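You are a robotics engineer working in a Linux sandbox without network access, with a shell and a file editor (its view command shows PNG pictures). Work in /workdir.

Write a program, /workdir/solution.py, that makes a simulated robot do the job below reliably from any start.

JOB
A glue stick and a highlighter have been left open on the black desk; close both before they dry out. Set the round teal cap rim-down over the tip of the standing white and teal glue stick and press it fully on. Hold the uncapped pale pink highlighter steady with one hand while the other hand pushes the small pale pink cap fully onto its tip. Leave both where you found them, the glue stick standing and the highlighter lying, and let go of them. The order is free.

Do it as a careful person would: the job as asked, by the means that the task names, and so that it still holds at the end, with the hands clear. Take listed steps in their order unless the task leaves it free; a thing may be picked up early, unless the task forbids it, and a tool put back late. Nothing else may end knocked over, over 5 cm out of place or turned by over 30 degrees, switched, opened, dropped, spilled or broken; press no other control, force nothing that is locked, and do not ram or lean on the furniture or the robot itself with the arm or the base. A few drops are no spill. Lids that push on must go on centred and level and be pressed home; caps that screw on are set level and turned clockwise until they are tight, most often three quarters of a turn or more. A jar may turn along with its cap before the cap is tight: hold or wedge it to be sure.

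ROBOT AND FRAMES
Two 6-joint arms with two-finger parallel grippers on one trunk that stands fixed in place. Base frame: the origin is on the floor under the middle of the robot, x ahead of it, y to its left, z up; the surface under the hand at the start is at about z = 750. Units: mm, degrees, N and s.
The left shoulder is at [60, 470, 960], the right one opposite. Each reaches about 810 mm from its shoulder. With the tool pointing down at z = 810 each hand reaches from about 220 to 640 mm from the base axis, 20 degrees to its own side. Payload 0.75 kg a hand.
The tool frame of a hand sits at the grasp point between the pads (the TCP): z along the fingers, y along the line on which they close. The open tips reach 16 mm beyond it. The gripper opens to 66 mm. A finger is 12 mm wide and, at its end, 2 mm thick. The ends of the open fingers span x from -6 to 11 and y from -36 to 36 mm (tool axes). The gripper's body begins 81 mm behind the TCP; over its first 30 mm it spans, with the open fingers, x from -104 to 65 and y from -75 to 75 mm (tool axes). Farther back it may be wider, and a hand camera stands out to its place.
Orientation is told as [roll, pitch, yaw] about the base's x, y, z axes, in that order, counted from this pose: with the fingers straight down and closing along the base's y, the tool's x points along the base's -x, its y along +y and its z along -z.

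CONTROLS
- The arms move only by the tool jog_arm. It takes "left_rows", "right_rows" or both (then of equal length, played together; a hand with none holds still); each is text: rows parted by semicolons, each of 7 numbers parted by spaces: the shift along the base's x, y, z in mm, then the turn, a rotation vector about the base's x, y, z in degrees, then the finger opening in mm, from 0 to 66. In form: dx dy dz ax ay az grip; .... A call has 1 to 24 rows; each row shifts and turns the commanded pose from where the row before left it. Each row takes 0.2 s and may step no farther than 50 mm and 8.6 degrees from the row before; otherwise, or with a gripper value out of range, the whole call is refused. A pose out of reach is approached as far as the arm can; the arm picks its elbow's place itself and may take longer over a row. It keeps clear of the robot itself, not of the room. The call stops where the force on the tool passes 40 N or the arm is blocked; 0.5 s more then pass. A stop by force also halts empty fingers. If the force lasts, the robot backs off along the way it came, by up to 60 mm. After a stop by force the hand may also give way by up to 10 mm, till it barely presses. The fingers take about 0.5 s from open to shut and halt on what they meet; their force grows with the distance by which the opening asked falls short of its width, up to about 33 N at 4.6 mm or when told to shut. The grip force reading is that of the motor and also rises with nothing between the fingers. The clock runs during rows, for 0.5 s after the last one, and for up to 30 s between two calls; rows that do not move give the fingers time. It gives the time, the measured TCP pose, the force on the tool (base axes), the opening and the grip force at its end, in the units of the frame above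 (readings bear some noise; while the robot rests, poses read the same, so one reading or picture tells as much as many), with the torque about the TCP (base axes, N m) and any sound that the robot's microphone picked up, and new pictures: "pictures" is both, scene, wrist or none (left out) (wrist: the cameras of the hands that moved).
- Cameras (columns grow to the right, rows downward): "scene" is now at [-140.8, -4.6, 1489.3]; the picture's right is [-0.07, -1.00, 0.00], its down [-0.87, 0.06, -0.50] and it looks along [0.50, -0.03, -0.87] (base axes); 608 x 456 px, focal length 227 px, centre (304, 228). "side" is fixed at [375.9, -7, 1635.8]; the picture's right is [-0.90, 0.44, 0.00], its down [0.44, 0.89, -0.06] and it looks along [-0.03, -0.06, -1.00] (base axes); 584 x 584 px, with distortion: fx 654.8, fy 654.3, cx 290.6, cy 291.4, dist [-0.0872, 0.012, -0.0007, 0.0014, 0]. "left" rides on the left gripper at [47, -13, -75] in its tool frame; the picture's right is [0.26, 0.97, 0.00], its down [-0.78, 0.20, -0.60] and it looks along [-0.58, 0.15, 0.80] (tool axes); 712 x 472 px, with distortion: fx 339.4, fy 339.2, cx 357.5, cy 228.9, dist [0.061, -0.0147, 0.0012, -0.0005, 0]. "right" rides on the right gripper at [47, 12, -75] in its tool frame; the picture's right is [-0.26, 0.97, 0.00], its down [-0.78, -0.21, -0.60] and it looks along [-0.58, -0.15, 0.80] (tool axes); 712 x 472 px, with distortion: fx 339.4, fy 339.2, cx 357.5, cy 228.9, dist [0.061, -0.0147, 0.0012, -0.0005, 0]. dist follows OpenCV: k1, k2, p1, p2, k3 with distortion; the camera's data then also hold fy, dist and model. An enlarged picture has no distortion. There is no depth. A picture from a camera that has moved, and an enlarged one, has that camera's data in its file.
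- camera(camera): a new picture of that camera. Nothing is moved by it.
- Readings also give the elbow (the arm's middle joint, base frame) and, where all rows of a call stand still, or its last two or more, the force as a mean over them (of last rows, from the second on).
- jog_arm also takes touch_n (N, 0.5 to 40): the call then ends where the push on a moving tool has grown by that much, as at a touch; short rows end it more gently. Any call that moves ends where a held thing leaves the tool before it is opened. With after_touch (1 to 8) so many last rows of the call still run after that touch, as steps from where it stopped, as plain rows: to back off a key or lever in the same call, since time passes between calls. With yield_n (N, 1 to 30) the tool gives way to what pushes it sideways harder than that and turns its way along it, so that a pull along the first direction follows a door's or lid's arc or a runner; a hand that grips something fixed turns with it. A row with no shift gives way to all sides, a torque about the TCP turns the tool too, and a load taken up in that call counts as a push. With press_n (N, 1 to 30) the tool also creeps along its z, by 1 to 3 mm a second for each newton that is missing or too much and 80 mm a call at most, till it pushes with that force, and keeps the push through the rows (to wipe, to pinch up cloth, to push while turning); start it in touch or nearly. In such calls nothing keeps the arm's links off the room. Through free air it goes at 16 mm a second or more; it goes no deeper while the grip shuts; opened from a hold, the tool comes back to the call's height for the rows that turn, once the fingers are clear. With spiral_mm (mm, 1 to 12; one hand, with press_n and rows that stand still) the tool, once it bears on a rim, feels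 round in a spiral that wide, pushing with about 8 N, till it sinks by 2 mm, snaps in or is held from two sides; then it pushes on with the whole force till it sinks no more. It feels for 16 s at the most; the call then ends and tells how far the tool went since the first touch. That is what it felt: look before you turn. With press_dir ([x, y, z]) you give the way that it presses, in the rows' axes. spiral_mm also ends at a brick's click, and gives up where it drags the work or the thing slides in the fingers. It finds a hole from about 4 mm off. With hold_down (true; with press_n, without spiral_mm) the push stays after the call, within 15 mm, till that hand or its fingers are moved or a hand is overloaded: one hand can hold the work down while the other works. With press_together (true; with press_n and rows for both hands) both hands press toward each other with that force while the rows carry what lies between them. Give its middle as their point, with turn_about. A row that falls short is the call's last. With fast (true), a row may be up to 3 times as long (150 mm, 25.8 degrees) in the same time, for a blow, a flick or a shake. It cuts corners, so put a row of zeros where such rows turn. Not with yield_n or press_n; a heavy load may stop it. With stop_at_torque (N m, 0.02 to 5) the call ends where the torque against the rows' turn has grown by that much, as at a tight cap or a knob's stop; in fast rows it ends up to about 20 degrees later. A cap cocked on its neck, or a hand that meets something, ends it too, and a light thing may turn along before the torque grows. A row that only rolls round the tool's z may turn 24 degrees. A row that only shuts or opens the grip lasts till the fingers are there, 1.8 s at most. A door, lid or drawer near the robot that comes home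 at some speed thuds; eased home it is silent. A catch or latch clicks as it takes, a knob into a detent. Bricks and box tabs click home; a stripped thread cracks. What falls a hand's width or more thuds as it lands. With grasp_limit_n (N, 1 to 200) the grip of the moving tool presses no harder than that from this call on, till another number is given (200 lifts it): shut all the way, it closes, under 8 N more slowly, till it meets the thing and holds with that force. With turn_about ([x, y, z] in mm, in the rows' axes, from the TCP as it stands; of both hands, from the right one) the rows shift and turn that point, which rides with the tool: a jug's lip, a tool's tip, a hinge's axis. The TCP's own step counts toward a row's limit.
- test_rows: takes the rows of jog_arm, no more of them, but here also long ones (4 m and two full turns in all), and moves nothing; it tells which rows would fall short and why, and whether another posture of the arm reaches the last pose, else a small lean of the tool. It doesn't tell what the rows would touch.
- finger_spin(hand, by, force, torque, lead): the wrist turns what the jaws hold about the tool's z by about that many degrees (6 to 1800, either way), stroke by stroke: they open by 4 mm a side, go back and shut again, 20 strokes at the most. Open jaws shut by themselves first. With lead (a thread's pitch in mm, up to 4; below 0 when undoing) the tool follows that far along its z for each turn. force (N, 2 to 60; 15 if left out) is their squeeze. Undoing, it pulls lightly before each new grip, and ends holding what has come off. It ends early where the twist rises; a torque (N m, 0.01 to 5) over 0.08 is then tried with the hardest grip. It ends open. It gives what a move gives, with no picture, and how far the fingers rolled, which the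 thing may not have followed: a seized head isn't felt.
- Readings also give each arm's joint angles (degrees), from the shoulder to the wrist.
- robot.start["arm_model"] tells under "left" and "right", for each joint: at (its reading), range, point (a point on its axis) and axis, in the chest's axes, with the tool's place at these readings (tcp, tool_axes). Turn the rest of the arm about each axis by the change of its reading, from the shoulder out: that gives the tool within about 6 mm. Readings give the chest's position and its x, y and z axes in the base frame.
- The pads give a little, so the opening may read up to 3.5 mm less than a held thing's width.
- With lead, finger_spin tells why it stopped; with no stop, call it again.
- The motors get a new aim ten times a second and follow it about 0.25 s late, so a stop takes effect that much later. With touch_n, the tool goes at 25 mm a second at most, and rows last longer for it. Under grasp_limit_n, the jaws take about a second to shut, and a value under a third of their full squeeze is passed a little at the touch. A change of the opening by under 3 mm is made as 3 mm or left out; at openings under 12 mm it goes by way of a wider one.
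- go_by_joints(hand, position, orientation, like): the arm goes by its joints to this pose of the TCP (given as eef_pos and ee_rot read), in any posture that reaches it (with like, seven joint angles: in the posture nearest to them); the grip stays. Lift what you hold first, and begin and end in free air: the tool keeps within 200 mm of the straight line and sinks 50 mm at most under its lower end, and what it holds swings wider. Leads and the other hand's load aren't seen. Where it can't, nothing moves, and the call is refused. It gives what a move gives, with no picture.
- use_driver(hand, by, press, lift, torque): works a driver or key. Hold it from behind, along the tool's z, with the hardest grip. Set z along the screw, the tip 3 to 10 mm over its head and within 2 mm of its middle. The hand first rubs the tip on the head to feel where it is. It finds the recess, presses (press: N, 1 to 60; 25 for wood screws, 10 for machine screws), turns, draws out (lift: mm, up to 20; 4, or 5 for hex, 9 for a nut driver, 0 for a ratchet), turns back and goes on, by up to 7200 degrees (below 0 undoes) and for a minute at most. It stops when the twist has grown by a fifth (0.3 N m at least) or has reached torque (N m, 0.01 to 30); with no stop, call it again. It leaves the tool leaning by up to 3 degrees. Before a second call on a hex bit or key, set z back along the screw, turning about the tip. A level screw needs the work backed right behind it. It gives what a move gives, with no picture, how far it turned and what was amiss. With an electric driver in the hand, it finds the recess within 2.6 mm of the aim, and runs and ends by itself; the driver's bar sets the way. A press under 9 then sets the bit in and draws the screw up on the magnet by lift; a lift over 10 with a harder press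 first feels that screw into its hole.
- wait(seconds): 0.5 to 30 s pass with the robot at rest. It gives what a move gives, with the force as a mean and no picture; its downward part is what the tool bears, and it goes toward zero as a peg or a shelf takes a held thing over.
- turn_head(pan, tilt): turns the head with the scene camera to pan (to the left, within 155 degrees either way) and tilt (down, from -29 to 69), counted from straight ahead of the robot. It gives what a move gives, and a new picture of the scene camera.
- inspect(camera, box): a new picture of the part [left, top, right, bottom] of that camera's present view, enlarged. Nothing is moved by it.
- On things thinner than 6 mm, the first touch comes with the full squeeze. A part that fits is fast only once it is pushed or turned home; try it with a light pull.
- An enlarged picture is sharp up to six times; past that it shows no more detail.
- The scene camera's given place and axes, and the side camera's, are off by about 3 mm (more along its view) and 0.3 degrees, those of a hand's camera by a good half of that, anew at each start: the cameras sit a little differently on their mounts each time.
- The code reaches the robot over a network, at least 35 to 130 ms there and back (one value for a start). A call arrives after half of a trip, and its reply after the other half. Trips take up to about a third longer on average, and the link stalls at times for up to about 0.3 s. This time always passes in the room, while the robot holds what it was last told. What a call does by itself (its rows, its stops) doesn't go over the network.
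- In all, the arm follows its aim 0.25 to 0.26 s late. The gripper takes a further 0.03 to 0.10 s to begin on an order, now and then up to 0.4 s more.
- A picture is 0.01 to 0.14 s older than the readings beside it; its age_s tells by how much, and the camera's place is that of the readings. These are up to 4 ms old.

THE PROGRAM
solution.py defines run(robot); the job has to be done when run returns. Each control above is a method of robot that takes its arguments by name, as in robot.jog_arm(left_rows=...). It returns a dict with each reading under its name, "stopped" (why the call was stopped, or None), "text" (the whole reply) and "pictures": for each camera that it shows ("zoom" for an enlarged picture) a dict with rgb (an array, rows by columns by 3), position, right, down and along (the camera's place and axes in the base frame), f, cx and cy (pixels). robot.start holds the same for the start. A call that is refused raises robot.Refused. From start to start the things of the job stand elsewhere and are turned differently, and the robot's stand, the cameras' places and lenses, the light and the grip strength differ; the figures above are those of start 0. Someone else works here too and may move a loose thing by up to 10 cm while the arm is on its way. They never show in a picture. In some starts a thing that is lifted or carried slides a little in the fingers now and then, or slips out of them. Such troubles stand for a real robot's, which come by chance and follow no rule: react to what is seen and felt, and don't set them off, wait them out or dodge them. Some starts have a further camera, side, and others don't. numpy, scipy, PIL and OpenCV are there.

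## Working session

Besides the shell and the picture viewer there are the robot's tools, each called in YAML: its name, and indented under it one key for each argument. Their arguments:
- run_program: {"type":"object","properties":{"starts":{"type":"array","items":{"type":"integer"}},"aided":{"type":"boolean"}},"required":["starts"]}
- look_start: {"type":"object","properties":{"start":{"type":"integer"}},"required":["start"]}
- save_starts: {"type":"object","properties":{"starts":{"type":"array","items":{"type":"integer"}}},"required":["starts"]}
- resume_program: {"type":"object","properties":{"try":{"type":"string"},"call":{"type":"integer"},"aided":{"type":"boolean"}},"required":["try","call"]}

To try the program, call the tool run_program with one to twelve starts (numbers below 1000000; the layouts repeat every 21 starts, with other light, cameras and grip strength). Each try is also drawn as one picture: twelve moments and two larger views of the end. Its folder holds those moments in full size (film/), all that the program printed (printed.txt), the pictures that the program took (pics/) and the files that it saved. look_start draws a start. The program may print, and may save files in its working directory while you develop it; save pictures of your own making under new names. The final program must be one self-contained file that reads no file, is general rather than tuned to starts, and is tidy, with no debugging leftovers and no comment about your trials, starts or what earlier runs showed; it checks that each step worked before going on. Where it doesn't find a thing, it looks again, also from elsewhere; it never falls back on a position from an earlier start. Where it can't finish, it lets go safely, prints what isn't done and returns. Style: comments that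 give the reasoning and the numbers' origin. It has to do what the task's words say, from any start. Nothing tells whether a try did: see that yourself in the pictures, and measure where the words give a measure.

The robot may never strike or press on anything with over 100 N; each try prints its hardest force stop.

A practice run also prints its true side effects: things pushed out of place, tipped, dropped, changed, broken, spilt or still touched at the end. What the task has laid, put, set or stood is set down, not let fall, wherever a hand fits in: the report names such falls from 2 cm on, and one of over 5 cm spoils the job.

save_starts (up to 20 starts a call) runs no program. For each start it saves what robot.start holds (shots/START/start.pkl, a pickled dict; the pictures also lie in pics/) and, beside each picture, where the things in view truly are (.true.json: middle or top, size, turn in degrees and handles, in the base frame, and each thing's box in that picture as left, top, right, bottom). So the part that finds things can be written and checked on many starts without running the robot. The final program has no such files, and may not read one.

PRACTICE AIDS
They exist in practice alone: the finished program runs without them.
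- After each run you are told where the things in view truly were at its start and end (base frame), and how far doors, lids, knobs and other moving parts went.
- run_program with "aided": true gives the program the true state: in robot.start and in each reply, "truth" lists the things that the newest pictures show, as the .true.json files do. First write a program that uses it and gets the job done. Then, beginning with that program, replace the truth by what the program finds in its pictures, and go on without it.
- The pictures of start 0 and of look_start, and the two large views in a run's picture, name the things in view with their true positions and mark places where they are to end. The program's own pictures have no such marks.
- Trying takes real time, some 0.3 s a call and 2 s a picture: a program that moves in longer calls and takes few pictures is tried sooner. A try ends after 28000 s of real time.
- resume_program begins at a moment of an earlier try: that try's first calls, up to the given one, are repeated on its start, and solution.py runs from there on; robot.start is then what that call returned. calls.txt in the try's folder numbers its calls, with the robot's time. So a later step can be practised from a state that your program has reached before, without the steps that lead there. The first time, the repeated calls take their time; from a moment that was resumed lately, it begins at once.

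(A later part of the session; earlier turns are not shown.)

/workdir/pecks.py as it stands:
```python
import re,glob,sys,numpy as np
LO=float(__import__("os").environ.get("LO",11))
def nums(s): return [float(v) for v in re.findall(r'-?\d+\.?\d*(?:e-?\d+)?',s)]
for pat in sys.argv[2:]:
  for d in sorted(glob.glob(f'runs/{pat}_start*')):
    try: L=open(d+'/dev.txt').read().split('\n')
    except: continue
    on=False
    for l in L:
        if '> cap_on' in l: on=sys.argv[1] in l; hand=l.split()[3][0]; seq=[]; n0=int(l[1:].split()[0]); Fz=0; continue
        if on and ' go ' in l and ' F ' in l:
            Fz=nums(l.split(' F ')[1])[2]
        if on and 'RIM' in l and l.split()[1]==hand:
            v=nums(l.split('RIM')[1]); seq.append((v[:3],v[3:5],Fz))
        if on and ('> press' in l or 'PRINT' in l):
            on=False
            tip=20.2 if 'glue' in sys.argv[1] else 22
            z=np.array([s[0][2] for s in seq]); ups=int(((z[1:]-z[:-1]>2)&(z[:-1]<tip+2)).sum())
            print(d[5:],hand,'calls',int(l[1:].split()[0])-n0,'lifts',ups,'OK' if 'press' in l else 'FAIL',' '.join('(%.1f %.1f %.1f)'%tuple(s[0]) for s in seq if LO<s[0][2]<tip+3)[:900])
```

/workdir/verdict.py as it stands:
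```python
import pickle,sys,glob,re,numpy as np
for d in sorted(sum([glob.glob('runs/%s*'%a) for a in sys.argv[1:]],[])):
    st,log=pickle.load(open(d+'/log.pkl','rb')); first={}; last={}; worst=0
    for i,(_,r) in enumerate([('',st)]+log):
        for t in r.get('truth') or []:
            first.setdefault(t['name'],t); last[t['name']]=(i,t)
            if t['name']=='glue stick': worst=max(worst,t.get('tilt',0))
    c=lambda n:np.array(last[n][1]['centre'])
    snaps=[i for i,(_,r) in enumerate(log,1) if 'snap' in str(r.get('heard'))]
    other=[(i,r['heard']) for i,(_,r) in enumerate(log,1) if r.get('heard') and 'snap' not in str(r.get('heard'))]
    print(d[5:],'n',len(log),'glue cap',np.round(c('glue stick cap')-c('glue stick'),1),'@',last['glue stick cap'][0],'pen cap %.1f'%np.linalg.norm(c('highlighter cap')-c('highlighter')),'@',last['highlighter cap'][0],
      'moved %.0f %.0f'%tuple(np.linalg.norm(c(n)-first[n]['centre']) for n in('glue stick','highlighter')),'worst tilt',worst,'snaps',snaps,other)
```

run_program:
  starts: [72,79,80,81,82,83,84,85]
  aided: true

```text
start 72: the program ran to its end; ended at 186 s after 191 calls; force stops 0; side effects: none; picture: runs/040_start72/film.png
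truly, at the start (base frame, mm): glue stick middle [531.0, -23.0, 791.0], turned -115.0 degrees; highlighter middle [329.0, -81.0, 756.0], turned -45.0 degrees; highlighter cap middle [382.0, -71.0, 768.0], turned -135.0 degrees; glue stick cap middle [488.0, 78.0, 767.0], turned -135.0 degrees; review notepad middle [443.0, -305.0, 752.0], turned -134.0 degrees; bead bracelet middle [520.0, -200.0, 755.0], turned -135.0 degrees; flower ruler middle [513.0, -266.0, 751.0], turned -134.0 degrees; chilli sticker sheet middle [367.0, -395.0, 750.0], its own corners [[345.0, -289.0, 750.0], [260.0, -377.0, 751.0], [389.0, -502.0, 750.0], [474.0, -413.0, 750.0]], 100% lying open
truly, at the end (base frame, mm): glue stick middle [531.0, -24.0, 791.0], turned -115.0 degrees; highlighter middle [330.0, -80.0, 756.0], turned -45.0 degrees; chilli sticker sheet middle [367.0, -395.0, 750.0], its own corners [[345.0, -289.0, 750.0], [260.0, -377.0, 751.0], [389.0, -502.0, 750.0], [474.0, -413.0, 750.0]], 100% lying open; tube cap middle [351.0, -457.0, 764.0], turned 42.0 degrees; review notepad middle [443.0, -305.0, 752.0], turned -134.0 degrees; eye patch sachet middle [272.0, -463.0, 754.0], turned -130.0 degrees; hand cream tube middle [388.0, -499.0, 760.0], turned 42.0 degrees; cushion sticker middle [511.0, -387.0, 750.0], turned -135.0 degrees; flower ruler middle [513.0, -266.0, 751.0], turned -134.0 degrees; face mask sachet middle [216.0, -533.0, 751.0], turned -133.0 degrees; lip mask sachet middle [359.0, -549.0, 752.0], turned -134.0 degrees; dark rose sticker middle [540.0, -349.0, 750.0], turned -135.0 degrees; bead bracelet middle [520.0, -200.0, 755.0], turned -135.0 degrees; index tab pack middle [487.0, -520.0, 751.0], turned -136.0 degrees; tweezer arm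 middle [538.0, -443.0, 754.0], turned to -0.0 degrees (shut 0.0, open 3.0); tweezers middle [539.0, -449.0, 751.0], turned -42.0 degrees
truly, parts that move: tweezer arm turns from 0 (shut) to 3 (open) degrees: -0 at the start, -0 to -0 on the way, -0 at the end; ink pad lid turns from 0 (shut) to 180 (open) degrees: 180 at the start, 180 to 180 on the way, 180 at the end
real 330s cpu 47s

start 79: the program ran to its end; ended at 202 s after 210 calls; force stops 0; side effects: none; picture: runs/040_start79/film.png
truly, at the start (base frame, mm): glue stick middle [380.0, 44.0, 791.0], turned 20.0 degrees; highlighter middle [329.0, -81.0, 756.0], turned -45.0 degrees; highlighter cap middle [382.0, -71.0, 768.0], turned -135.0 degrees; bead bracelet middle [520.0, -200.0, 755.0], turned -135.0 degrees; glue stick cap middle [488.0, 78.0, 767.0], turned -135.0 degrees; review notepad middle [443.0, -305.0, 752.0], turned -134.0 degrees; flower ruler middle [513.0, -266.0, 751.0], turned -134.0 degrees; reading sticker middle [574.0, -158.0, 750.0], turned -135.0 degrees; bouquet sticker middle [573.0, -241.0, 750.0], turned -135.0 degrees; blossom note pack middle [626.0, -104.0, 751.0], turned -135.0 degrees; chilli sticker sheet middle [367.0, -395.0, 750.0], its own corners [[345.0, -289.0, 750.0], [260.0, -377.0, 751.0], [389.0, -501.0, 750.0], [474.0, -413.0, 750.0]], 100% lying open; library card sticker middle [613.0, -203.0, 750.0], turned -135.0 degrees; dark rose sticker middle [540.0, -349.0, 750.0], turned -135.0 degrees; cushion sticker middle [511.0, -387.0, 750.0], turned -135.0 degrees; coffee sticker middle [669.0, -146.0, 751.0], turned -135.0 degrees; tube cap middle [351.0, -457.0, 764.0], turned 42.0 degrees
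truly, at the end (base frame, mm): glue stick middle [382.0, 42.0, 791.0], turned 20.0 degrees; highlighter middle [331.0, -79.0, 756.0], turned -45.0 degrees; chilli sticker sheet middle [367.0, -395.0, 750.0], its own corners [[345.0, -289.0, 750.0], [260.0, -377.0, 751.0], [389.0, -501.0, 750.0], [474.0, -413.0, 750.0]], 100% lying open; tube cap middle [351.0, -457.0, 764.0], turned 42.0 degrees; eye patch sachet middle [272.0, -463.0, 754.0], turned -130.0 degrees; review notepad middle [443.0, -305.0, 752.0], turned -134.0 degrees; hand cream tube middle [388.0, -499.0, 760.0], turned 42.0 degrees; cushion sticker middle [511.0, -387.0, 750.0], turned -135.0 degrees; flower ruler middle [513.0, -266.0, 751.0], turned -134.0 degrees; face mask sachet middle [216.0, -533.0, 751.0], turned -133.0 degrees; lip mask sachet middle [359.0, -549.0, 752.0], turned -134.0 degrees; dark rose sticker middle [540.0, -349.0, 750.0], turned -135.0 degrees; glue stick cap middle [382.0, 42.0, 830.0], turned -106.0 degrees; bead bracelet middle [520.0, -200.0, 755.0], turned -135.0 degrees; index tab pack middle [487.0, -520.0, 751.0], turned -136.0 degrees; tweezer arm middle [538.0, -443.0, 754.0], turned to -0.0 degrees (shut 0.0, open 3.0)
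truly, parts that move: tweezer arm turns from 0 (shut) to 3 (open) degrees: -0 at the start, -0 to -0 on the way, -0 at the end; ink pad lid turns from 0 (shut) to 180 (open) degrees: 180 at the start, 180 to 180 on the way, 180 at the end
real 365s cpu 49s

start 80: the program ran to its end; ended at 302 s after 276 calls; force stops 0; side effects: none; picture: runs/040_start80/film.png
truly, at the start (base frame, mm): glue stick middle [358.0, 13.0, 791.0], turned 108.0 degrees; highlighter middle [329.0, -81.0, 756.0], turned -45.0 degrees; highlighter cap middle [382.0, -71.0, 768.0], turned -135.0 degrees; bead bracelet middle [520.0, -200.0, 755.0], turned -135.0 degrees; review notepad middle [443.0, -305.0, 752.0], turned -134.0 degrees; flower ruler middle [513.0, -266.0, 751.0], turned -134.0 degrees; reading sticker middle [574.0, -158.0, 750.0], turned -135.0 degrees; bouquet sticker middle [573.0, -241.0, 750.0], turned -135.0 degrees; library card sticker middle [613.0, -203.0, 750.0], turned -135.0 degrees; blossom note pack middle [626.0, -104.0, 751.0], turned -135.0 degrees; chilli sticker sheet middle [367.0, -395.0, 750.0], its own corners [[345.0, -289.0, 750.0], [260.0, -377.0, 751.0], [389.0, -501.0, 750.0], [474.0, -413.0, 750.0]], 100% lying open; glue stick cap middle [488.0, 78.0, 767.0], turned -135.0 degrees; dark rose sticker middle [540.0, -349.0, 750.0], turned -135.0 degrees; cushion sticker middle [511.0, -387.0, 750.0], turned -135.0 degrees; coffee sticker middle [669.0, -146.0, 751.0], turned -135.0 degrees; book coaster middle [604.0, -346.0, 752.0], turned -135.0 degrees
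truly, at the end (base frame, mm): glue stick middle [358.0, 14.0, 791.0], turned 109.0 degrees; highlighter middle [330.0, -80.0, 756.0], turned -45.0 degrees; chilli sticker sheet middle [367.0, -395.0, 750.0], its own corners [[345.0, -289.0, 750.0], [260.0, -377.0, 751.0], [389.0, -501.0, 750.0], [474.0, -413.0, 750.0]], 100% lying open; tube cap middle [351.0, -457.0, 764.0], turned 42.0 degrees; eye patch sachet middle [272.0, -463.0, 754.0], turned -130.0 degrees; review notepad middle [443.0, -305.0, 752.0], turned -134.0 degrees; hand cream tube middle [388.0, -499.0, 760.0], turned 42.0 degrees; cushion sticker middle [511.0, -387.0, 750.0], turned -135.0 degrees; flower ruler middle [513.0, -266.0, 751.0], turned -134.0 degrees; face mask sachet middle [216.0, -533.0, 751.0], turned -133.0 degrees; lip mask sachet middle [359.0, -549.0, 752.0], turned -134.0 degrees; dark rose sticker middle [540.0, -349.0, 750.0], turned -135.0 degrees; bead bracelet middle [520.0, -200.0, 755.0], turned -135.0 degrees; index tab pack middle [487.0, -520.0, 751.0], turned -136.0 degrees; tweezer arm middle [538.0, -443.0, 754.0], turned to -0.0 degrees (shut 0.0, open 3.0); tweezers middle [540.0, -449.0, 751.0], turned -42.0 degrees
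truly, parts that move: tweezer arm turns from 0 (shut) to 3 (open) degrees: -0 at the start, -0 to -0 on the way, -0 at the end; ink pad lid turns from 0 (shut) to 180 (open) degrees: 180 at the start, 180 to 180 on the way, 180 at the end
real 505s cpu 89s

start 81: the program ran to its end; ended at 291 s after 315 calls; force stops 0; side effects: none; picture: runs/040_start81/film.png
truly, at the start (base frame, mm): glue stick middle [375.0, 18.0, 791.0], turned -151.0 degrees; highlighter middle [364.0, -116.0, 756.0], turned -45.0 degrees; highlighter cap middle [417.0, -106.0, 768.0], turned -135.0 degrees; bead bracelet middle [556.0, -236.0, 755.0], turned -135.0 degrees; glue stick cap middle [523.0, 43.0, 767.0], turned -135.0 degrees; review notepad middle [479.0, -340.0, 752.0], turned -134.0 degrees; flower ruler middle [548.0, -302.0, 751.0], turned -134.0 degrees; reading sticker middle [610.0, -193.0, 750.0], turned -135.0 degrees; bouquet sticker middle [608.0, -277.0, 750.0], turned -135.0 degrees; blossom note pack middle [662.0, -140.0, 751.0], turned -135.0 degrees; library card sticker middle [648.0, -238.0, 750.0], turned -135.0 degrees; chilli sticker sheet middle [402.0, -430.0, 750.0], its own corners [[381.0, -324.0, 750.0], [295.0, -413.0, 751.0], [424.0, -537.0, 750.0], [510.0, -448.0, 750.0]], 100% lying open; dark rose sticker middle [576.0, -384.0, 750.0], turned -135.0 degrees; cushion sticker middle [547.0, -422.0, 750.0], turned -135.0 degrees; coffee sticker middle [705.0, -181.0, 751.0], turned -135.0 degrees; tube cap middle [387.0, -492.0, 764.0], turned 42.0 degrees
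truly, at the end (base frame, mm): glue stick middle [376.0, 17.0, 791.0], turned -151.0 degrees; highlighter middle [365.0, -116.0, 756.0], turned -45.0 degrees; chilli sticker sheet middle [402.0, -430.0, 750.0], its own corners [[381.0, -324.0, 750.0], [295.0, -413.0, 751.0], [424.0, -537.0, 750.0], [510.0, -448.0, 750.0]], 100% lying open; tube cap middle [387.0, -492.0, 764.0], turned 42.0 degrees; eye patch sachet middle [307.0, -498.0, 754.0], turned -130.0 degrees; review notepad middle [479.0, -340.0, 752.0], turned -134.0 degrees; hand cream tube middle [424.0, -534.0, 760.0], turned 42.0 degrees; flower ruler middle [548.0, -302.0, 751.0], turned -134.0 degrees; face mask sachet middle [251.0, -568.0, 751.0], turned -133.0 degrees; cushion sticker middle [547.0, -422.0, 750.0], turned -135.0 degrees; bead bracelet middle [556.0, -236.0, 755.0], turned -135.0 degrees; glue stick cap middle [376.0, 17.0, 830.0], turned -134.0 degrees; lip mask sachet middle [394.0, -584.0, 752.0], turned -134.0 degrees; dark rose sticker middle [576.0, -384.0, 750.0], turned -135.0 degrees; highlighter cap middle [415.0, -65.0, 756.0], turned 134.0 degrees; index tab pack middle [522.0, -556.0, 751.0], turned -136.0 degrees
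truly, parts that move: tweezer arm turns from 0 (shut) to 3 (open) degrees: -0 at the start, -0 to -0 on the way, -0 at the end
#67 Beginning anew: the glue stick is not where it was.
real 508s cpu 103s

start 82: the program ran to its end; ended at 357 s after 421 calls; force stops 0; side effects: none; picture: runs/040_start82/film.png
truly, at the start (base frame, mm): glue stick middle [445.0, 59.0, 791.0], turned -36.0 degrees; highlighter middle [364.0, -116.0, 756.0], turned -45.0 degrees; highlighter cap middle [417.0, -106.0, 768.0], turned -135.0 degrees; glue stick cap middle [523.0, 43.0, 767.0], turned -135.0 degrees; bead bracelet middle [556.0, -236.0, 755.0], turned -135.0 degrees; review notepad middle [479.0, -340.0, 752.0], turned -134.0 degrees; flower ruler middle [548.0, -302.0, 751.0], turned -134.0 degrees; reading sticker middle [610.0, -193.0, 750.0], turned -135.0 degrees; chilli sticker sheet middle [402.0, -430.0, 750.0], its own corners [[381.0, -324.0, 750.0], [295.0, -413.0, 751.0], [424.0, -537.0, 750.0], [510.0, -448.0, 750.0]], 100% lying open; bouquet sticker middle [608.0, -277.0, 750.0], turned -135.0 degrees; blossom note pack middle [662.0, -140.0, 751.0], turned -135.0 degrees; library card sticker middle [648.0, -238.0, 750.0], turned -135.0 degrees; dark rose sticker middle [576.0, -384.0, 750.0], turned -135.0 degrees; tube cap middle [387.0, -492.0, 764.0], turned 42.0 degrees; cushion sticker middle [547.0, -422.0, 750.0], turned -135.0 degrees; eye patch sachet middle [307.0, -498.0, 754.0], turned -130.0 degrees
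truly, at the end (base frame, mm): glue stick middle [445.0, 63.0, 791.0], turned -36.0 degrees; highlighter middle [365.0, -115.0, 756.0], turned -45.0 degrees; chilli sticker sheet middle [402.0, -430.0, 750.0], its own corners [[381.0, -324.0, 750.0], [295.0, -413.0, 751.0], [424.0, -537.0, 750.0], [510.0, -448.0, 750.0]], 100% lying open; eye patch sachet middle [307.0, -498.0, 754.0], turned -130.0 degrees; tube cap middle [387.0, -492.0, 764.0], turned 42.0 degrees; review notepad middle [479.0, -340.0, 752.0], turned -134.0 degrees; hand cream tube middle [424.0, -534.0, 760.0], turned 42.0 degrees; glue stick cap middle [445.0, 63.0, 830.0], turned -20.0 degrees; face mask sachet middle [251.0, -568.0, 751.0], turned -133.0 degrees; flower ruler middle [548.0, -302.0, 751.0], turned -134.0 degrees; cushion sticker middle [547.0, -422.0, 750.0], turned -135.0 degrees; lip mask sachet middle [394.0, -584.0, 752.0], turned -134.0 degrees; bead bracelet middle [556.0, -236.0, 755.0], turned -135.0 degrees; dark rose sticker middle [576.0, -384.0, 750.0], turned -135.0 degrees; highlighter cap middle [415.0, -65.0, 756.0], turned -37.0 degrees; index tab pack middle [522.0, -556.0, 751.0], turned -136.0 degrees
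truly, parts that move: tweezer arm turns from 0 (shut) to 3 (open) degrees: -0 at the start, -0 to -0 on the way, -0 at the end; ink pad lid turns from 0 (shut) to 180 (open) degrees: 180 at the start, 180 to 180 on the way, 180 at the end
real 633s cpu 98s

start 83: the program ran to its end; ended at 272 s after 289 calls; force stops 0; side effects: none; picture: runs/040_start83/film.png
truly, at the start (base frame, mm): glue stick middle [439.0, 67.0, 791.0], turned 56.0 degrees; highlighter middle [364.0, -116.0, 756.0], turned -45.0 degrees; highlighter cap middle [417.0, -106.0, 768.0], turned -135.0 degrees; glue stick cap middle [523.0, 42.0, 767.0], turned -135.0 degrees; bead bracelet middle [556.0, -236.0, 755.0], turned -135.0 degrees; review notepad middle [478.0, -340.0, 752.0], turned -134.0 degrees; reading sticker middle [610.0, -194.0, 750.0], turned -135.0 degrees; flower ruler middle [548.0, -302.0, 751.0], turned -134.0 degrees; blossom note pack middle [662.0, -140.0, 751.0], turned -135.0 degrees; bouquet sticker middle [608.0, -277.0, 750.0], turned -135.0 degrees; library card sticker middle [648.0, -239.0, 750.0], turned -135.0 degrees; chilli sticker sheet middle [402.0, -430.0, 750.0], its own corners [[381.0, -324.0, 750.0], [295.0, -413.0, 751.0], [424.0, -537.0, 750.0], [510.0, -448.0, 750.0]], 100% lying open
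truly, at the end (base frame, mm): glue stick middle [439.0, 69.0, 791.0], turned 56.0 degrees; highlighter middle [364.0, -117.0, 756.0], turned -45.0 degrees; chilli sticker sheet middle [402.0, -430.0, 750.0], its own corners [[381.0, -324.0, 750.0], [295.0, -413.0, 751.0], [424.0, -537.0, 750.0], [510.0, -448.0, 750.0]], 100% lying open; tube cap middle [387.0, -492.0, 764.0], turned 42.0 degrees; review notepad middle [478.0, -340.0, 752.0], turned -134.0 degrees; eye patch sachet middle [307.0, -498.0, 754.0], turned -130.0 degrees; glue stick cap middle [439.0, 69.0, 830.0], turned 156.0 degrees; hand cream tube middle [424.0, -534.0, 760.0], turned 42.0 degrees; flower ruler middle [548.0, -302.0, 751.0], turned -134.0 degrees; face mask sachet middle [251.0, -568.0, 751.0], turned -133.0 degrees; cushion sticker middle [547.0, -422.0, 750.0], turned -135.0 degrees; bead bracelet middle [556.0, -236.0, 755.0], turned -135.0 degrees; dark rose sticker middle [576.0, -384.0, 750.0], turned -135.0 degrees; highlighter cap middle [414.0, -67.0, 756.0], turned 135.0 degrees; lip mask sachet middle [394.0, -584.0, 752.0], turned -134.0 degrees; bouquet sticker middle [608.0, -277.0, 750.0], turned -135.0 degrees
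truly, parts that move: ink pad lid turns from 0 (shut) to 180 (open) degrees: 180 at the start, 180 to 180 on the way, 180 at the end
#44 Beginning anew: the glue stick is not where it was.
real 487s cpu 74s

start 84: the program ran to its end; ended at 211 s after 235 calls; force stops 0; side effects: none; picture: runs/040_start84/film.png
truly, at the start (base frame, mm): glue stick middle [494.0, -74.0, 791.0], turned 92.0 degrees; highlighter middle [364.0, -116.0, 756.0], turned -45.0 degrees; glue stick cap middle [523.0, 42.0, 767.0], turned -135.0 degrees; highlighter cap middle [417.0, -106.0, 768.0], turned -135.0 degrees; review notepad middle [478.0, -340.0, 752.0], turned -134.0 degrees; bead bracelet middle [556.0, -236.0, 755.0], turned -135.0 degrees; flower ruler middle [548.0, -302.0, 751.0], turned -134.0 degrees; chilli sticker sheet middle [402.0, -430.0, 750.0], its own corners [[381.0, -324.0, 750.0], [295.0, -413.0, 751.0], [424.0, -537.0, 750.0], [510.0, -448.0, 750.0]], 100% lying open; bouquet sticker middle [608.0, -277.0, 750.0], turned -135.0 degrees; reading sticker middle [610.0, -194.0, 750.0], turned -135.0 degrees; tube cap middle [387.0, -492.0, 764.0], turned 42.0 degrees; dark rose sticker middle [576.0, -384.0, 750.0], turned -135.0 degrees; cushion sticker middle [547.0, -422.0, 750.0], turned -135.0 degrees; library card sticker middle [648.0, -239.0, 750.0], turned -135.0 degrees; eye patch sachet middle [307.0, -498.0, 754.0], turned -130.0 degrees; hand cream tube middle [424.0, -534.0, 760.0], turned 42.0 degrees
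truly, at the end (base frame, mm): glue stick middle [493.0, -73.0, 791.0], turned 89.0 degrees; highlighter middle [366.0, -114.0, 756.0], turned -45.0 degrees; chilli sticker sheet middle [402.0, -430.0, 750.0], its own corners [[381.0, -324.0, 750.0], [295.0, -413.0, 751.0], [424.0, -537.0, 750.0], [510.0, -448.0, 750.0]], 100% lying open; review notepad middle [478.0, -340.0, 752.0], turned -134.0 degrees; tube cap middle [387.0, -492.0, 764.0], turned 42.0 degrees; eye patch sachet middle [307.0, -498.0, 754.0], turned -130.0 degrees; hand cream tube middle [424.0, -534.0, 760.0], turned 42.0 degrees; flower ruler middle [548.0, -302.0, 751.0], turned -134.0 degrees; glue stick cap middle [493.0, -73.0, 830.0], turned -171.0 degrees; bead bracelet middle [556.0, -236.0, 755.0], turned -135.0 degrees; cushion sticker middle [547.0, -422.0, 750.0], turned -135.0 degrees; face mask sachet middle [251.0, -568.0, 751.0], turned -133.0 degrees; dark rose sticker middle [576.0, -384.0, 750.0], turned -135.0 degrees; highlighter cap middle [417.0, -63.0, 756.0], turned 131.0 degrees; lip mask sachet middle [394.0, -584.0, 752.0], turned -134.0 degrees; bouquet sticker middle [608.0, -277.0, 750.0], turned -135.0 degrees
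truly, parts that move: tweezer arm turns from 0 (shut) to 3 (open) degrees: -0 at the start, -0 to -0 on the way, -0 at the end; ink pad lid turns from 0 (shut) to 180 (open) degrees: 180 at the start, 180 to 180 on the way, 180 at the end
real 384s cpu 54s

start 85: the program ran to its end; ended at 221 s after 227 calls; force stops 0; side effects: none; picture: runs/040_start85/film.png
truly, at the start (base frame, mm): glue stick middle [454.0, -28.0, 791.0], turned 95.0 degrees; highlighter middle [329.0, -81.0, 756.0], turned -45.0 degrees; highlighter cap middle [382.0, -71.0, 768.0], turned -135.0 degrees; bead bracelet middle [520.0, -200.0, 755.0], turned -135.0 degrees; review notepad middle [443.0, -305.0, 752.0], turned -134.0 degrees; flower ruler middle [513.0, -266.0, 751.0], turned -134.0 degrees; glue stick cap middle [488.0, 78.0, 767.0], turned -135.0 degrees; reading sticker middle [574.0, -158.0, 750.0], turned -135.0 degrees; chilli sticker sheet middle [367.0, -395.0, 750.0], its own corners [[345.0, -289.0, 750.0], [260.0, -377.0, 751.0], [389.0, -502.0, 750.0], [474.0, -413.0, 750.0]], 100% lying open; bouquet sticker middle [573.0, -242.0, 750.0], turned -135.0 degrees; blossom note pack middle [626.0, -105.0, 751.0], turned -135.0 degrees; library card sticker middle [612.0, -203.0, 750.0], turned -135.0 degrees; dark rose sticker middle [540.0, -349.0, 750.0], turned -135.0 degrees; cushion sticker middle [511.0, -387.0, 750.0], turned -135.0 degrees; tube cap middle [351.0, -457.0, 764.0], turned 42.0 degrees; eye patch sachet middle [272.0, -463.0, 754.0], turned -130.0 degrees
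truly, at the end (base frame, mm): glue stick middle [454.0, -28.0, 791.0], turned 95.0 degrees; highlighter middle [332.0, -77.0, 756.0], turned -45.0 degrees; chilli sticker sheet middle [367.0, -395.0, 750.0], its own corners [[345.0, -289.0, 750.0], [260.0, -377.0, 751.0], [389.0, -502.0, 750.0], [474.0, -413.0, 750.0]], 100% lying open; tube cap middle [351.0, -457.0, 764.0], turned 42.0 degrees; eye patch sachet middle [272.0, -463.0, 754.0], turned -130.0 degrees; review notepad middle [443.0, -305.0, 752.0], turned -134.0 degrees; hand cream tube middle [388.0, -499.0, 760.0], turned 42.0 degrees; cushion sticker middle [511.0, -387.0, 750.0], turned -135.0 degrees; flower ruler middle [513.0, -266.0, 751.0], turned -134.0 degrees; face mask sachet middle [216.0, -533.0, 751.0], turned -133.0 degrees; lip mask sachet middle [359.0, -549.0, 752.0], turned -134.0 degrees; dark rose sticker middle [540.0, -349.0, 750.0], turned -135.0 degrees; bead bracelet middle [520.0, -200.0, 755.0], turned -135.0 degrees; index tab pack middle [487.0, -520.0, 751.0], turned -136.0 degrees; tweezer arm middle [538.0, -443.0, 754.0], turned to -0.0 degrees (shut 0.0, open 3.0); tweezers middle [539.0, -449.0, 751.0], turned -42.0 degrees
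truly, parts that move: tweezer arm turns from 0 (shut) to 3 (open) degrees: -0 at the start, -0 to -0 on the way, -0 at the end; ink pad lid turns from 0 (shut) to 180 (open) degrees: 180 at the start, 180 to 180 on the way, 180 at the end
real 395s cpu 58s
```

```bash
cd /workdir; python3 verdict.py 040; python3 pecks.py glue 040; python3 pecks.py highl 040; grep -c COCKED runs/040_*/dev.txt
```

```text
040_start72 n 191 glue cap [ 0.  0. 39.] @ 186 pen cap 71.4 @ 186 moved 1 1 worst tilt 1 snaps [63, 161] []
040_start79 n 210 glue cap [ 0.  0. 39.] @ 210 pen cap 71.4 @ 205 moved 3 3 worst tilt 4 snaps [79, 179] []
040_start80 n 276 glue cap [ 0.  0. 39.] @ 276 pen cap 71.4 @ 271 moved 1 1 worst tilt 1 snaps [77, 244] []
040_start81 n 315 glue cap [ 0.  0. 39.] @ 315 pen cap 71.4 @ 315 moved 1 1 worst tilt 1 snaps [185, 285] []
040_start82 n 421 glue cap [ 0.  0. 39.] @ 421 pen cap 70.7 @ 421 moved 4 1 worst tilt 3 snaps [291, 392] []
040_start83 n 289 glue cap [ 0.  0. 39.] @ 289 pen cap 70.7 @ 289 moved 2 1 worst tilt 0 snaps [154, 259] []
040_start84 n 235 glue cap [ 0.  0. 39.] @ 235 pen cap 72.1 @ 235 moved 1 3 worst tilt 2 snaps [91, 204] []
040_start85 n 227 glue cap [ 0.  0. 39.] @ 222 pen cap 70.7 @ 222 moved 0 5 worst tilt 2 snaps [88, 194] []
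040_start72 l calls 28 lifts 0 OK (-0.5 0.6 22.6) (-1.0 1.3 14.9)
040_start79 l calls 44 lifts 1 OK (-1.1 1.2 19.4) (-0.2 -0.2 18.8) (-0.4 1.1 19.9) (-0.6 1.6 15.8)
040_start80 l calls 39 lifts 0 OK (0.5 -0.5 22.2) (-0.2 0.5 17.3) (0.0 0.7 12.5)
040_start81 l calls 10 lifts 0 FAIL 
040_start81 l calls 33 lifts 0 OK (-0.3 2.4 21.8) (0.3 -0.1 20.0) (-0.7 -0.5 17.3) (-1.1 0.1 13.6)
040_start82 l calls 250 lifts 16 OK (0.4 -0.4 20.4) (0.4 -0.5 20.2) (0.9 -2.7 21.4) (1.1 -2.5 20.0) (0.0 0.5 20.1) (0.0 -0.1 20.3) (-2.1 -0.6 20.3) (-1.3 -1.1 19.9) (-0.0 0.6 20.2) (-0.3 -0.1 20.2) (0.3 0.8 20.0) (0.0 -0.3 20.3) (-1.3 -2.4 23.0) (-1.3 -0.7 20.1) (-1.3 -1.0 20.1) (0.9 -0.9 21.2) (2.6 -1.7 19.9) (-1.3 1.1 21.4) (-0.7 -0.5 20.1) (-0.7 -1.8 20.1) (-0.9 -1.0 21.1) (0.1 -1.2 20.7) (0.2 -0.8 20.0) (0.5 1.5 22.4) (1.3 -0.7 20.2) (1.2 -0.9 20.3) (-1.6 1.3 20.1) (0.4 0.7 20.2) (0.5 0.6 20.1) (0.3 1.3 20.2) (0.3 1.0 20.1) (-0.7 -1.1 20.2) (-0.9 -1.3 20.2) (0.4 2.2 20.8) (1.2 1.0 20.1) (0.9 0.2 20.4) (-0.3 -0.3 22.0) (-1.5 0.1 17.4) (-1.7 -1.0 13.5)
040_start83 r calls 11 lifts 0 FAIL 
040_start83 r calls 54 lifts 1 OK (-1.1 -0.3 19.4) (-0.9 -0.2 19.4) (-0.9 0.7 21.2) (-0.3 -0.8 17.3) (-0.9 -0.7 11.7)
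040_start84 l calls 49 lifts 1 OK (-1.3 0.6 21.8) (-0.6 0.9 19.1) (-0.6 0.7 19.1) (0.3 -0.0 21.7) (-0.3 0.4 17.4) (-0.8 1.1 11.9)
040_start85 l calls 53 lifts 2 OK (-1.7 1.8 20.5) (0.2 1.4 19.4) (-0.4 -0.1 19.1) (-0.9 -0.0 16.3) (-1.2 0.8 11.5)
040_start72 l calls 26 lifts 0 OK (0.2 0.9 17.5)
040_start79 l calls 30 lifts 0 OK (0.6 1.2 18.5) (-1.2 -0.4 15.1)
040_start80 l calls 36 lifts 0 OK (1.2 2.1 23.5) (0.2 -1.1 22.4) (-0.9 1.8 17.5) (1.1 -0.8 15.1)
040_start81 l calls 26 lifts 0 OK (-0.3 -2.4 24.2) (-0.3 0.4 17.2) (0.4 1.2 13.3)
040_start82 l calls 25 lifts 0 OK (0.1 -0.2 23.2) (-0.3 0.5 16.2)
040_start83 l calls 33 lifts 0 OK (-0.2 0.6 24.4) (-0.3 0.2 21.2) (-0.1 1.5 16.2) (-0.5 -0.2 13.3)
040_start84 l calls 36 lifts 0 OK (0.1 -0.5 22.5) (0.6 0.4 14.6) (1.8 -0.3 13.2)
040_start85 l calls 31 lifts 0 OK (0.4 1.1 22.8) (-0.8 -0.7 20.7) (-0.5 0.5 16.2) (0.6 -0.1 13.2)
runs/040_start72/dev.txt:0
runs/040_start79/dev.txt:0
runs/040_start80/dev.txt:0
runs/040_start81/dev.txt:0
runs/040_start82/dev.txt:0
runs/040_start83/dev.txt:0
runs/040_start84/dev.txt:0
runs/040_start85/dev.txt:0
```

```bash
cd /workdir; cat show.sh; ./show.sh 040_start81 25 70 | cut -c1-200
```

```text
#!/bin/bash
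cut -c1-175 /workdir/runs/$1/dev.txt | sed 's/  */ /g' | awk -F'[# ]' -v a=$2 -v b=$3 '$2>=a && $2<=b' | grep -v RIM
#25 > travel left
#26 l swung [396.5 204.7 975.9] q [39.3 9.9 95.1 -2.3 65.3 9.5] off [-0.3 -0.8 -0.1 0.6 1.5 -0.2] t 29.4
#26 > travel right
#27 r swung [ 397. -204.1 978. ] q [39.5 8.9 95.1 -3.6 65.9 6.2] off [-0.6 -0.1 0. 2. 0.6 3.1] t 30.8
#27 > survey
#30 s glue stick NO 0.67 n100 [-0.3 2. -0.5] [ 0.1 -0.2 -0.3] doubt [4.6 0.2] err [-2. 0. 0.] tilt 0
#31 s glue stick NO 0.32 n100 [ 3.5 2.9 -1.2] [-0.1 -2.2 -2.9] doubt [ 8.5 10. ] err [ 28. 3. -28.4] tilt 0
#32 s glue stick NO 0.29 n100 [ 1.7 1.1 -3. ] [-0. -0.8 -1.1] doubt [ 8.5 10. ] err [ 4. 3. -28.4] tilt 0
#33 s glue stick NO 0.00 n100 [0. 0. 0.] [0. 0. 0.] doubt [ 8.6 10. ] err [ 238. -321. -28.4] tilt 0
#34 l highlighter ok 0.98 n100 [ 3. 1.8 -4. ] [ 0. 0.3 -0. ] doubt [14.3 2.4] err [-3.8 -0.5 0. ] tilt 90
#35 l teal cap ok 0.96 n100 [-0.2 0.1 2.3] [-0.1 -1.8 1.5] doubt [3.8 0.7] err [-3.9 -0.3 0.4] tilt 0
#36 l pink cap ok 0.93 n100 [ 0.6 0. -0.5] [-0.1 1.9 -2.1] doubt [1.7 3.8] err [-4.2 0.2 -0.2] tilt 0
#38 l glue stick ok 0.94 n100 [-1.7 -4. -4.1] [ 0.5 1. -0.2] doubt [4.6 0.5] err [-3.3 0.1 -0. ] tilt 0
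#38 > travel left
#39 l swung [ 304.9 325.2 1006.3] q [ 30.4 -19.5 121.2 -0.2 67.2 0.2] off [ 0. -0.5 0.3 0.4 0.5 0.2] t 43.4
#39 > travel right
#40 r swung [ 304.9 -326.5 1005.4] q [ 31.2 -19.8 121.4 -2.3 67.7 -2.4] off [-0.7 -0. 0. 2. 0.4 3.1] t 44.8
#40 > close_glue
#40 > pick left teal cap
#41 l grip 45.269999999999996 gap 45.0 0.0
#41 > travel left
#43 l swung [487.2 78.1 862.4] q [42.3 36.7 77.6 0.4 41.6 -2.5] off [ 0. -0.5 0.3 0.4 0.5 0.2] t 51.4
#43 > watch
#44 s glue stick ok 0.74 n100 [-0.2 -0.4 0.6] [ 0.1 -0.6 -0.7] doubt [2.2 0.2] err [-3. 0.3 0. ] tilt 0
#45 s highlighter ok 0.97 n100 [-0.1 -0.1 -1.8] [-0.6 0. 0.3] doubt [2.1 0.3] err [-2.5 -0.6 0.1] tilt 90
#46 s teal cap ok 0.97 n100 [ 0.1 -0. 0.5] [0.2 4.1 5.5] doubt [2. 0.2] err [-2.1 -0.6 0.4] tilt 0
#47 s pink cap ok 0.94 n100 [-0. -0.1 -1. ] [-0.2 0.1 0.1] doubt [2. 1.7] err [-2.8 -0.2 -0.1] tilt 0
#48 l go [491. 70.7 868.5] err [-0.2 -1. 0.2 0.2 -0.1 -0.1] F [-14.2 12.2 0.3] gap 45.0 
#49 l teal cap ok 0.97 n100 [-2.3 3.9 1.5] [-0.3 -1.5 0.8] doubt [7.6 1. ] err [-2. -0.7 0.4] tilt 0
#50 l go [505.4 56.5 824.9] err [-0.1 -1. -0.7 -0.1 0.2 -0.5] F [-8.8 8.6 3.8] gap 45.0 
#51 l teal cap ok 0.97 n100 [-0.4 0.2 -0.3] [ 0.4 -0.8 0.5] doubt [3. 0.5] err [-1.9 -0.8 0.4] tilt 0
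#52 l go [512.8 50.2 802.1] err [-0.3 0.1 -1. -0.3 -0.1 -0.3] F [-15.3 14.5 5. ] gap 45.0 
#53 l teal cap ok 0.97 n100 [-0.3 0.9 0.1] [ 0.1 0.2 -0.1] doubt [2.2 0.4] err [-1.8 -0.9 0.4] tilt 0
#54 l go [521.8 41.6 777.2] err [ 0.2 -0.1 -0.5 -0.1 -0.3 0.2] F [-16.7 16.4 4.7] gap 45.0 
#55 l teal cap ok 0.96 n100 [0. 0.2 0.3] [-0. 3.8 -2. ] doubt [2.4 0.5] err [-1.6 -1.1 0.4] tilt 0
#56 l grip 0 gap 23.7 33.5
#57 l teal cap ok 0.94 n100 [-1. 0.4 0.3] [-0.4 5.3 -2.8] doubt [2.1 2. ] err [-2. -0.9 -0.6] tilt 0
#57 > cap_on left glue stick
#57 > bring left
#57 > travel left
#58 l go [523.3 38.4 831.2] err [ 1.3 -2.4 -5.8 0.5 0.2 0.1] F [-0.8 1.4 -8.3] gap 23.7 
#60 l swung [341.2 78.2 965.5] q [53.8 10.6 98.4 2.4 44.3 -8.2] off [-0.3 -0.3 0.7 0.5 0.4 -0.1] t 62.9
#60 > watch
#61 s glue stick ok 0.69 n100 [ 0.1 -0.1 0.4] [ 0.2 -0.9 -1.1] doubt [1.8 0.2] err [-2.4 -0.1 0. ] tilt 0
#62 s highlighter ok 0.97 n100 [-0.1 -0.1 -1.4] [-0.5 -0. 0.2] doubt [1.8 0.3] err [-2.1 -1. 0.1] tilt 90
#63 s pink cap ok 0.94 n100 [-0. -0. -0.8] [-0.2 0.1 0.1] doubt [1.7 1.6] err [-2.4 -0.7 -0.1] tilt 0
#64 l teal cap ok 0.91 n101 [ 1.1 -10.3 7.6] [-5.1 2.5 -2.6] doubt [0.9 0.9] err [-1.3 0.6 -0.4] tilt 6
#65 l go [337. 83.6 897.2] err [-1.4 1.6 0.9 0.2 0.3 -0. ] F [-1. -1.2 4.7] gap 23.7 
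#66 l teal cap ok 0.92 n100 [-0. -0.3 0.3] [-0.1 0.6 -0.6] doubt [1.3 1.1] err [-2.6 0.5 -1. ] tilt 1
#66 l glue stick NO 0.00 n100 [0. 0. 0.] [0. 0. 0.] doubt [11.3 1.6] err [-2.4 -0.1 0. ] tilt 0
#67 l teal cap ok 0.92 n100 [ 0. -0.1 0.2] [-0.2 2.5 -1.7] doubt [0.7 0.8] err [-2.6 0.5 -0. ] tilt 1
#67 l glue stick NO 0.13 n100 [-24.7 71.8 12.1] [-8.9 -0.9 -1.1] doubt [28.5 4.1] err [-2.4 -0.1 0. ] tilt 0
#67 PRINT Beginning anew: the glue stick is not where it was.
#67 > recover
#67 > survey
#69 > put_back left
#69 > bring left
#69 > travel left
#70 l go [335.9 85.5 933.4] err [-1.1 1.9 -3.7 0.6 0.4 -0.4] F [-0.6 -0.9 -8.7] gap 23.7 
```

```bash
cd /workdir; ./show.sh 040_start83 25 48 | cut -c1-200
```

```text
#25 r go [515.5 22.5 798.6] err [ 1.3 1. -0.3 0.2 0. 0.1] F [ 5.7 4.9 -4.7] gap 44.9 
#26 r go [514.9 22. 796.2] err [ 0.7 0.5 -2.6 0.1 -0.1 -0.1] F [21.5 16.5 -7.7] gap 44.9 
#27 r teal cap ok 0.94 n100 [-2.5 -0.3 0.6] [ 0.1 -3.2 0.8] doubt [3.1 0.6] err [-3. -1.5 0.5] tilt 0
#28 r go [517.3 37. 776.5] err [-2.4 -2.6 -1.3 -0.2 0.2 -0.2] F [-23.2 -21.4 5.7] gap 44.9 
#29 r go [518.8 39.1 775.4] err [-0.9 -0.5 -2.3 -0. 0. 0.2] F [-24.6 -20.5 6. ] gap 44.9 
#30 r go [519.8 40. 777.5] err [ 0.1 0.5 -0.2 -0. 0. 0.1] F [-9.1 -8.9 3.6] gap 44.9 
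#31 r teal cap ok 0.95 n100 [-1.1 0.1 0.6] [ -2.5 -16.8 3.9] doubt [3.4 0.6] err [-2.7 -1.2 0.5] tilt 0
#32 r grip 0 gap 24.8 27.6
#33 r teal cap ok 0.88 n100 [0.5 0.1 0.1] [ 1.9 4.7 -1.4] doubt [2.2 2.1] err [-3. -1.7 0.5] tilt 0
#33 > cap_on right glue stick
#33 > bring right
#33 > travel right
#34 r go [524.4 43.3 885.1] err [ 4.3 2.4 -13.2 -0.4 0.4 -0.1] F [-1.8 -0.8 -9.2] gap 24.8 
#37 r swung [387.1 11.8 939.3] q [ 59.6 25.6 87. -24.5 26.6 33.2] off [-0.5 -1.2 2.3 2.9 0.5 -4.2] t 39.2
#37 > watch
#38 s glue stick ok 0.90 n100 [-0. -0.1 0.2] [0.2 1.6 2. ] doubt [2.1 0.2] err [-2.6 -1.2 0. ] tilt 0
#39 s highlighter ok 0.96 n100 [-0.1 -0. -1.4] [-0.6 0. 0.2] doubt [2. 0.3] err [-2.8 -1.7 0. ] tilt 90
#40 s pink cap ok 0.93 n100 [-0.1 -0. -0.8] [-0.2 -0.6 -0.9] doubt [1.9 2.9] err [-3.1 -1.4 -0.1] tilt 0
#41 r teal cap ok 0.76 n100 [-0.3 -0.2 -1. ] [-0.4 -2.1 0.6] doubt [0.9 0.8] err [ 1.7 -13.5 -8.5] tilt 4
#42 r go [383.1 10.5 888. ] err [-1.2 -2. 2.7 0.5 -0.5 -0.3] F [1.8 3.8 5.4] gap 24.1 
#43 r teal cap ok 0.72 n100 [0. 0.1 0. ] [ 4.5 26.4 -5.5] doubt [0.9 0.8] err [ 3.8 -15.6 -7.7] tilt 5
#43 r glue stick NO 0.00 n100 [ 1.6 -1.9 1.7] [-0.4 -4.5 4.1] doubt [23. 3.7] err [-2.6 -1.2 -0. ] tilt 0
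#44 r teal cap ok 0.73 n100 [ 0.1 0.1 -0.1] [ 4.8 30.1 -6.4] doubt [0.5 0.7] err [ 3.7 -15.7 -6.6] tilt 5
#44 r glue stick NO 0.00 n100 [0. 0. 0.] [0. 0. 0.] doubt [36.6 5.9] err [-2.6 -1.2 -0. ] tilt 0
#44 PRINT Beginning anew: the glue stick is not where it was.
#44 > recover
#44 > survey
#46 > put_back right
#46 > bring right
#46 > travel right
#47 r go [379.6 9.3 919.1] err [-3.4 -1.3 -8.9 -0.5 0.7 0.8] F [-0.7 -0.6 -9.1] gap 24.1 
```

```bash
cd /workdir; cat showfits.py | head -30; python3 showfits.py 040_start81 3 0.6 30 61 64 66 67 38; cp my/a.png my/a81.png; python3 showfits.py 040_start83 3 0.6 27 31 33 41 43 44; cp my/a.png my/a83.png
```

```text
from devlib import *
# usage: showfits.py RUN cols scale n n n ...   (call numbers; none = all)
st,log=load(sys.argv[1]); want=[int(v) for v in sys.argv[4:]]; ims=[]
for k,(tag,r) in enumerate(log,1):
    if want and k not in want: continue
    for cam,p in r['pictures'].items():
        im=p['rgb'][...,::-1].copy()
        if 'fits' in r:
            v=View(p)
            for f in r['fits']:
                sh=Shape(f["shape"],"teal" in [c for c,_ in f["shape"]]); im=draw(v,sh,f['C'],f['solids'],im)
            if '-m' in __import__('os').environ.get('OPT',''):
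                g=np.stack(np.meshgrid(np.arange(0,v.size[0],8),np.arange(0,v.size[1],8)),-1).reshape(-1,2)
                P=np.c_[(g-v.centre)/v.f,np.ones(len(g))]*400
                for u in g[hidden(P,r['fits'][0]['solids'][:4])]: im[u[1],u[0]]=(255,255,0)
        cv2.putText(im,'#%d '%k+' '.join('%.2f'%f['share'] for f in r.get('fits',[])),(5,22),0,0.8,(0,255,255),2); ims.append(im)
cv2.imwrite('my/a.png',mont(ims,int(sys.argv[2]),float(sys.argv[3])))
```

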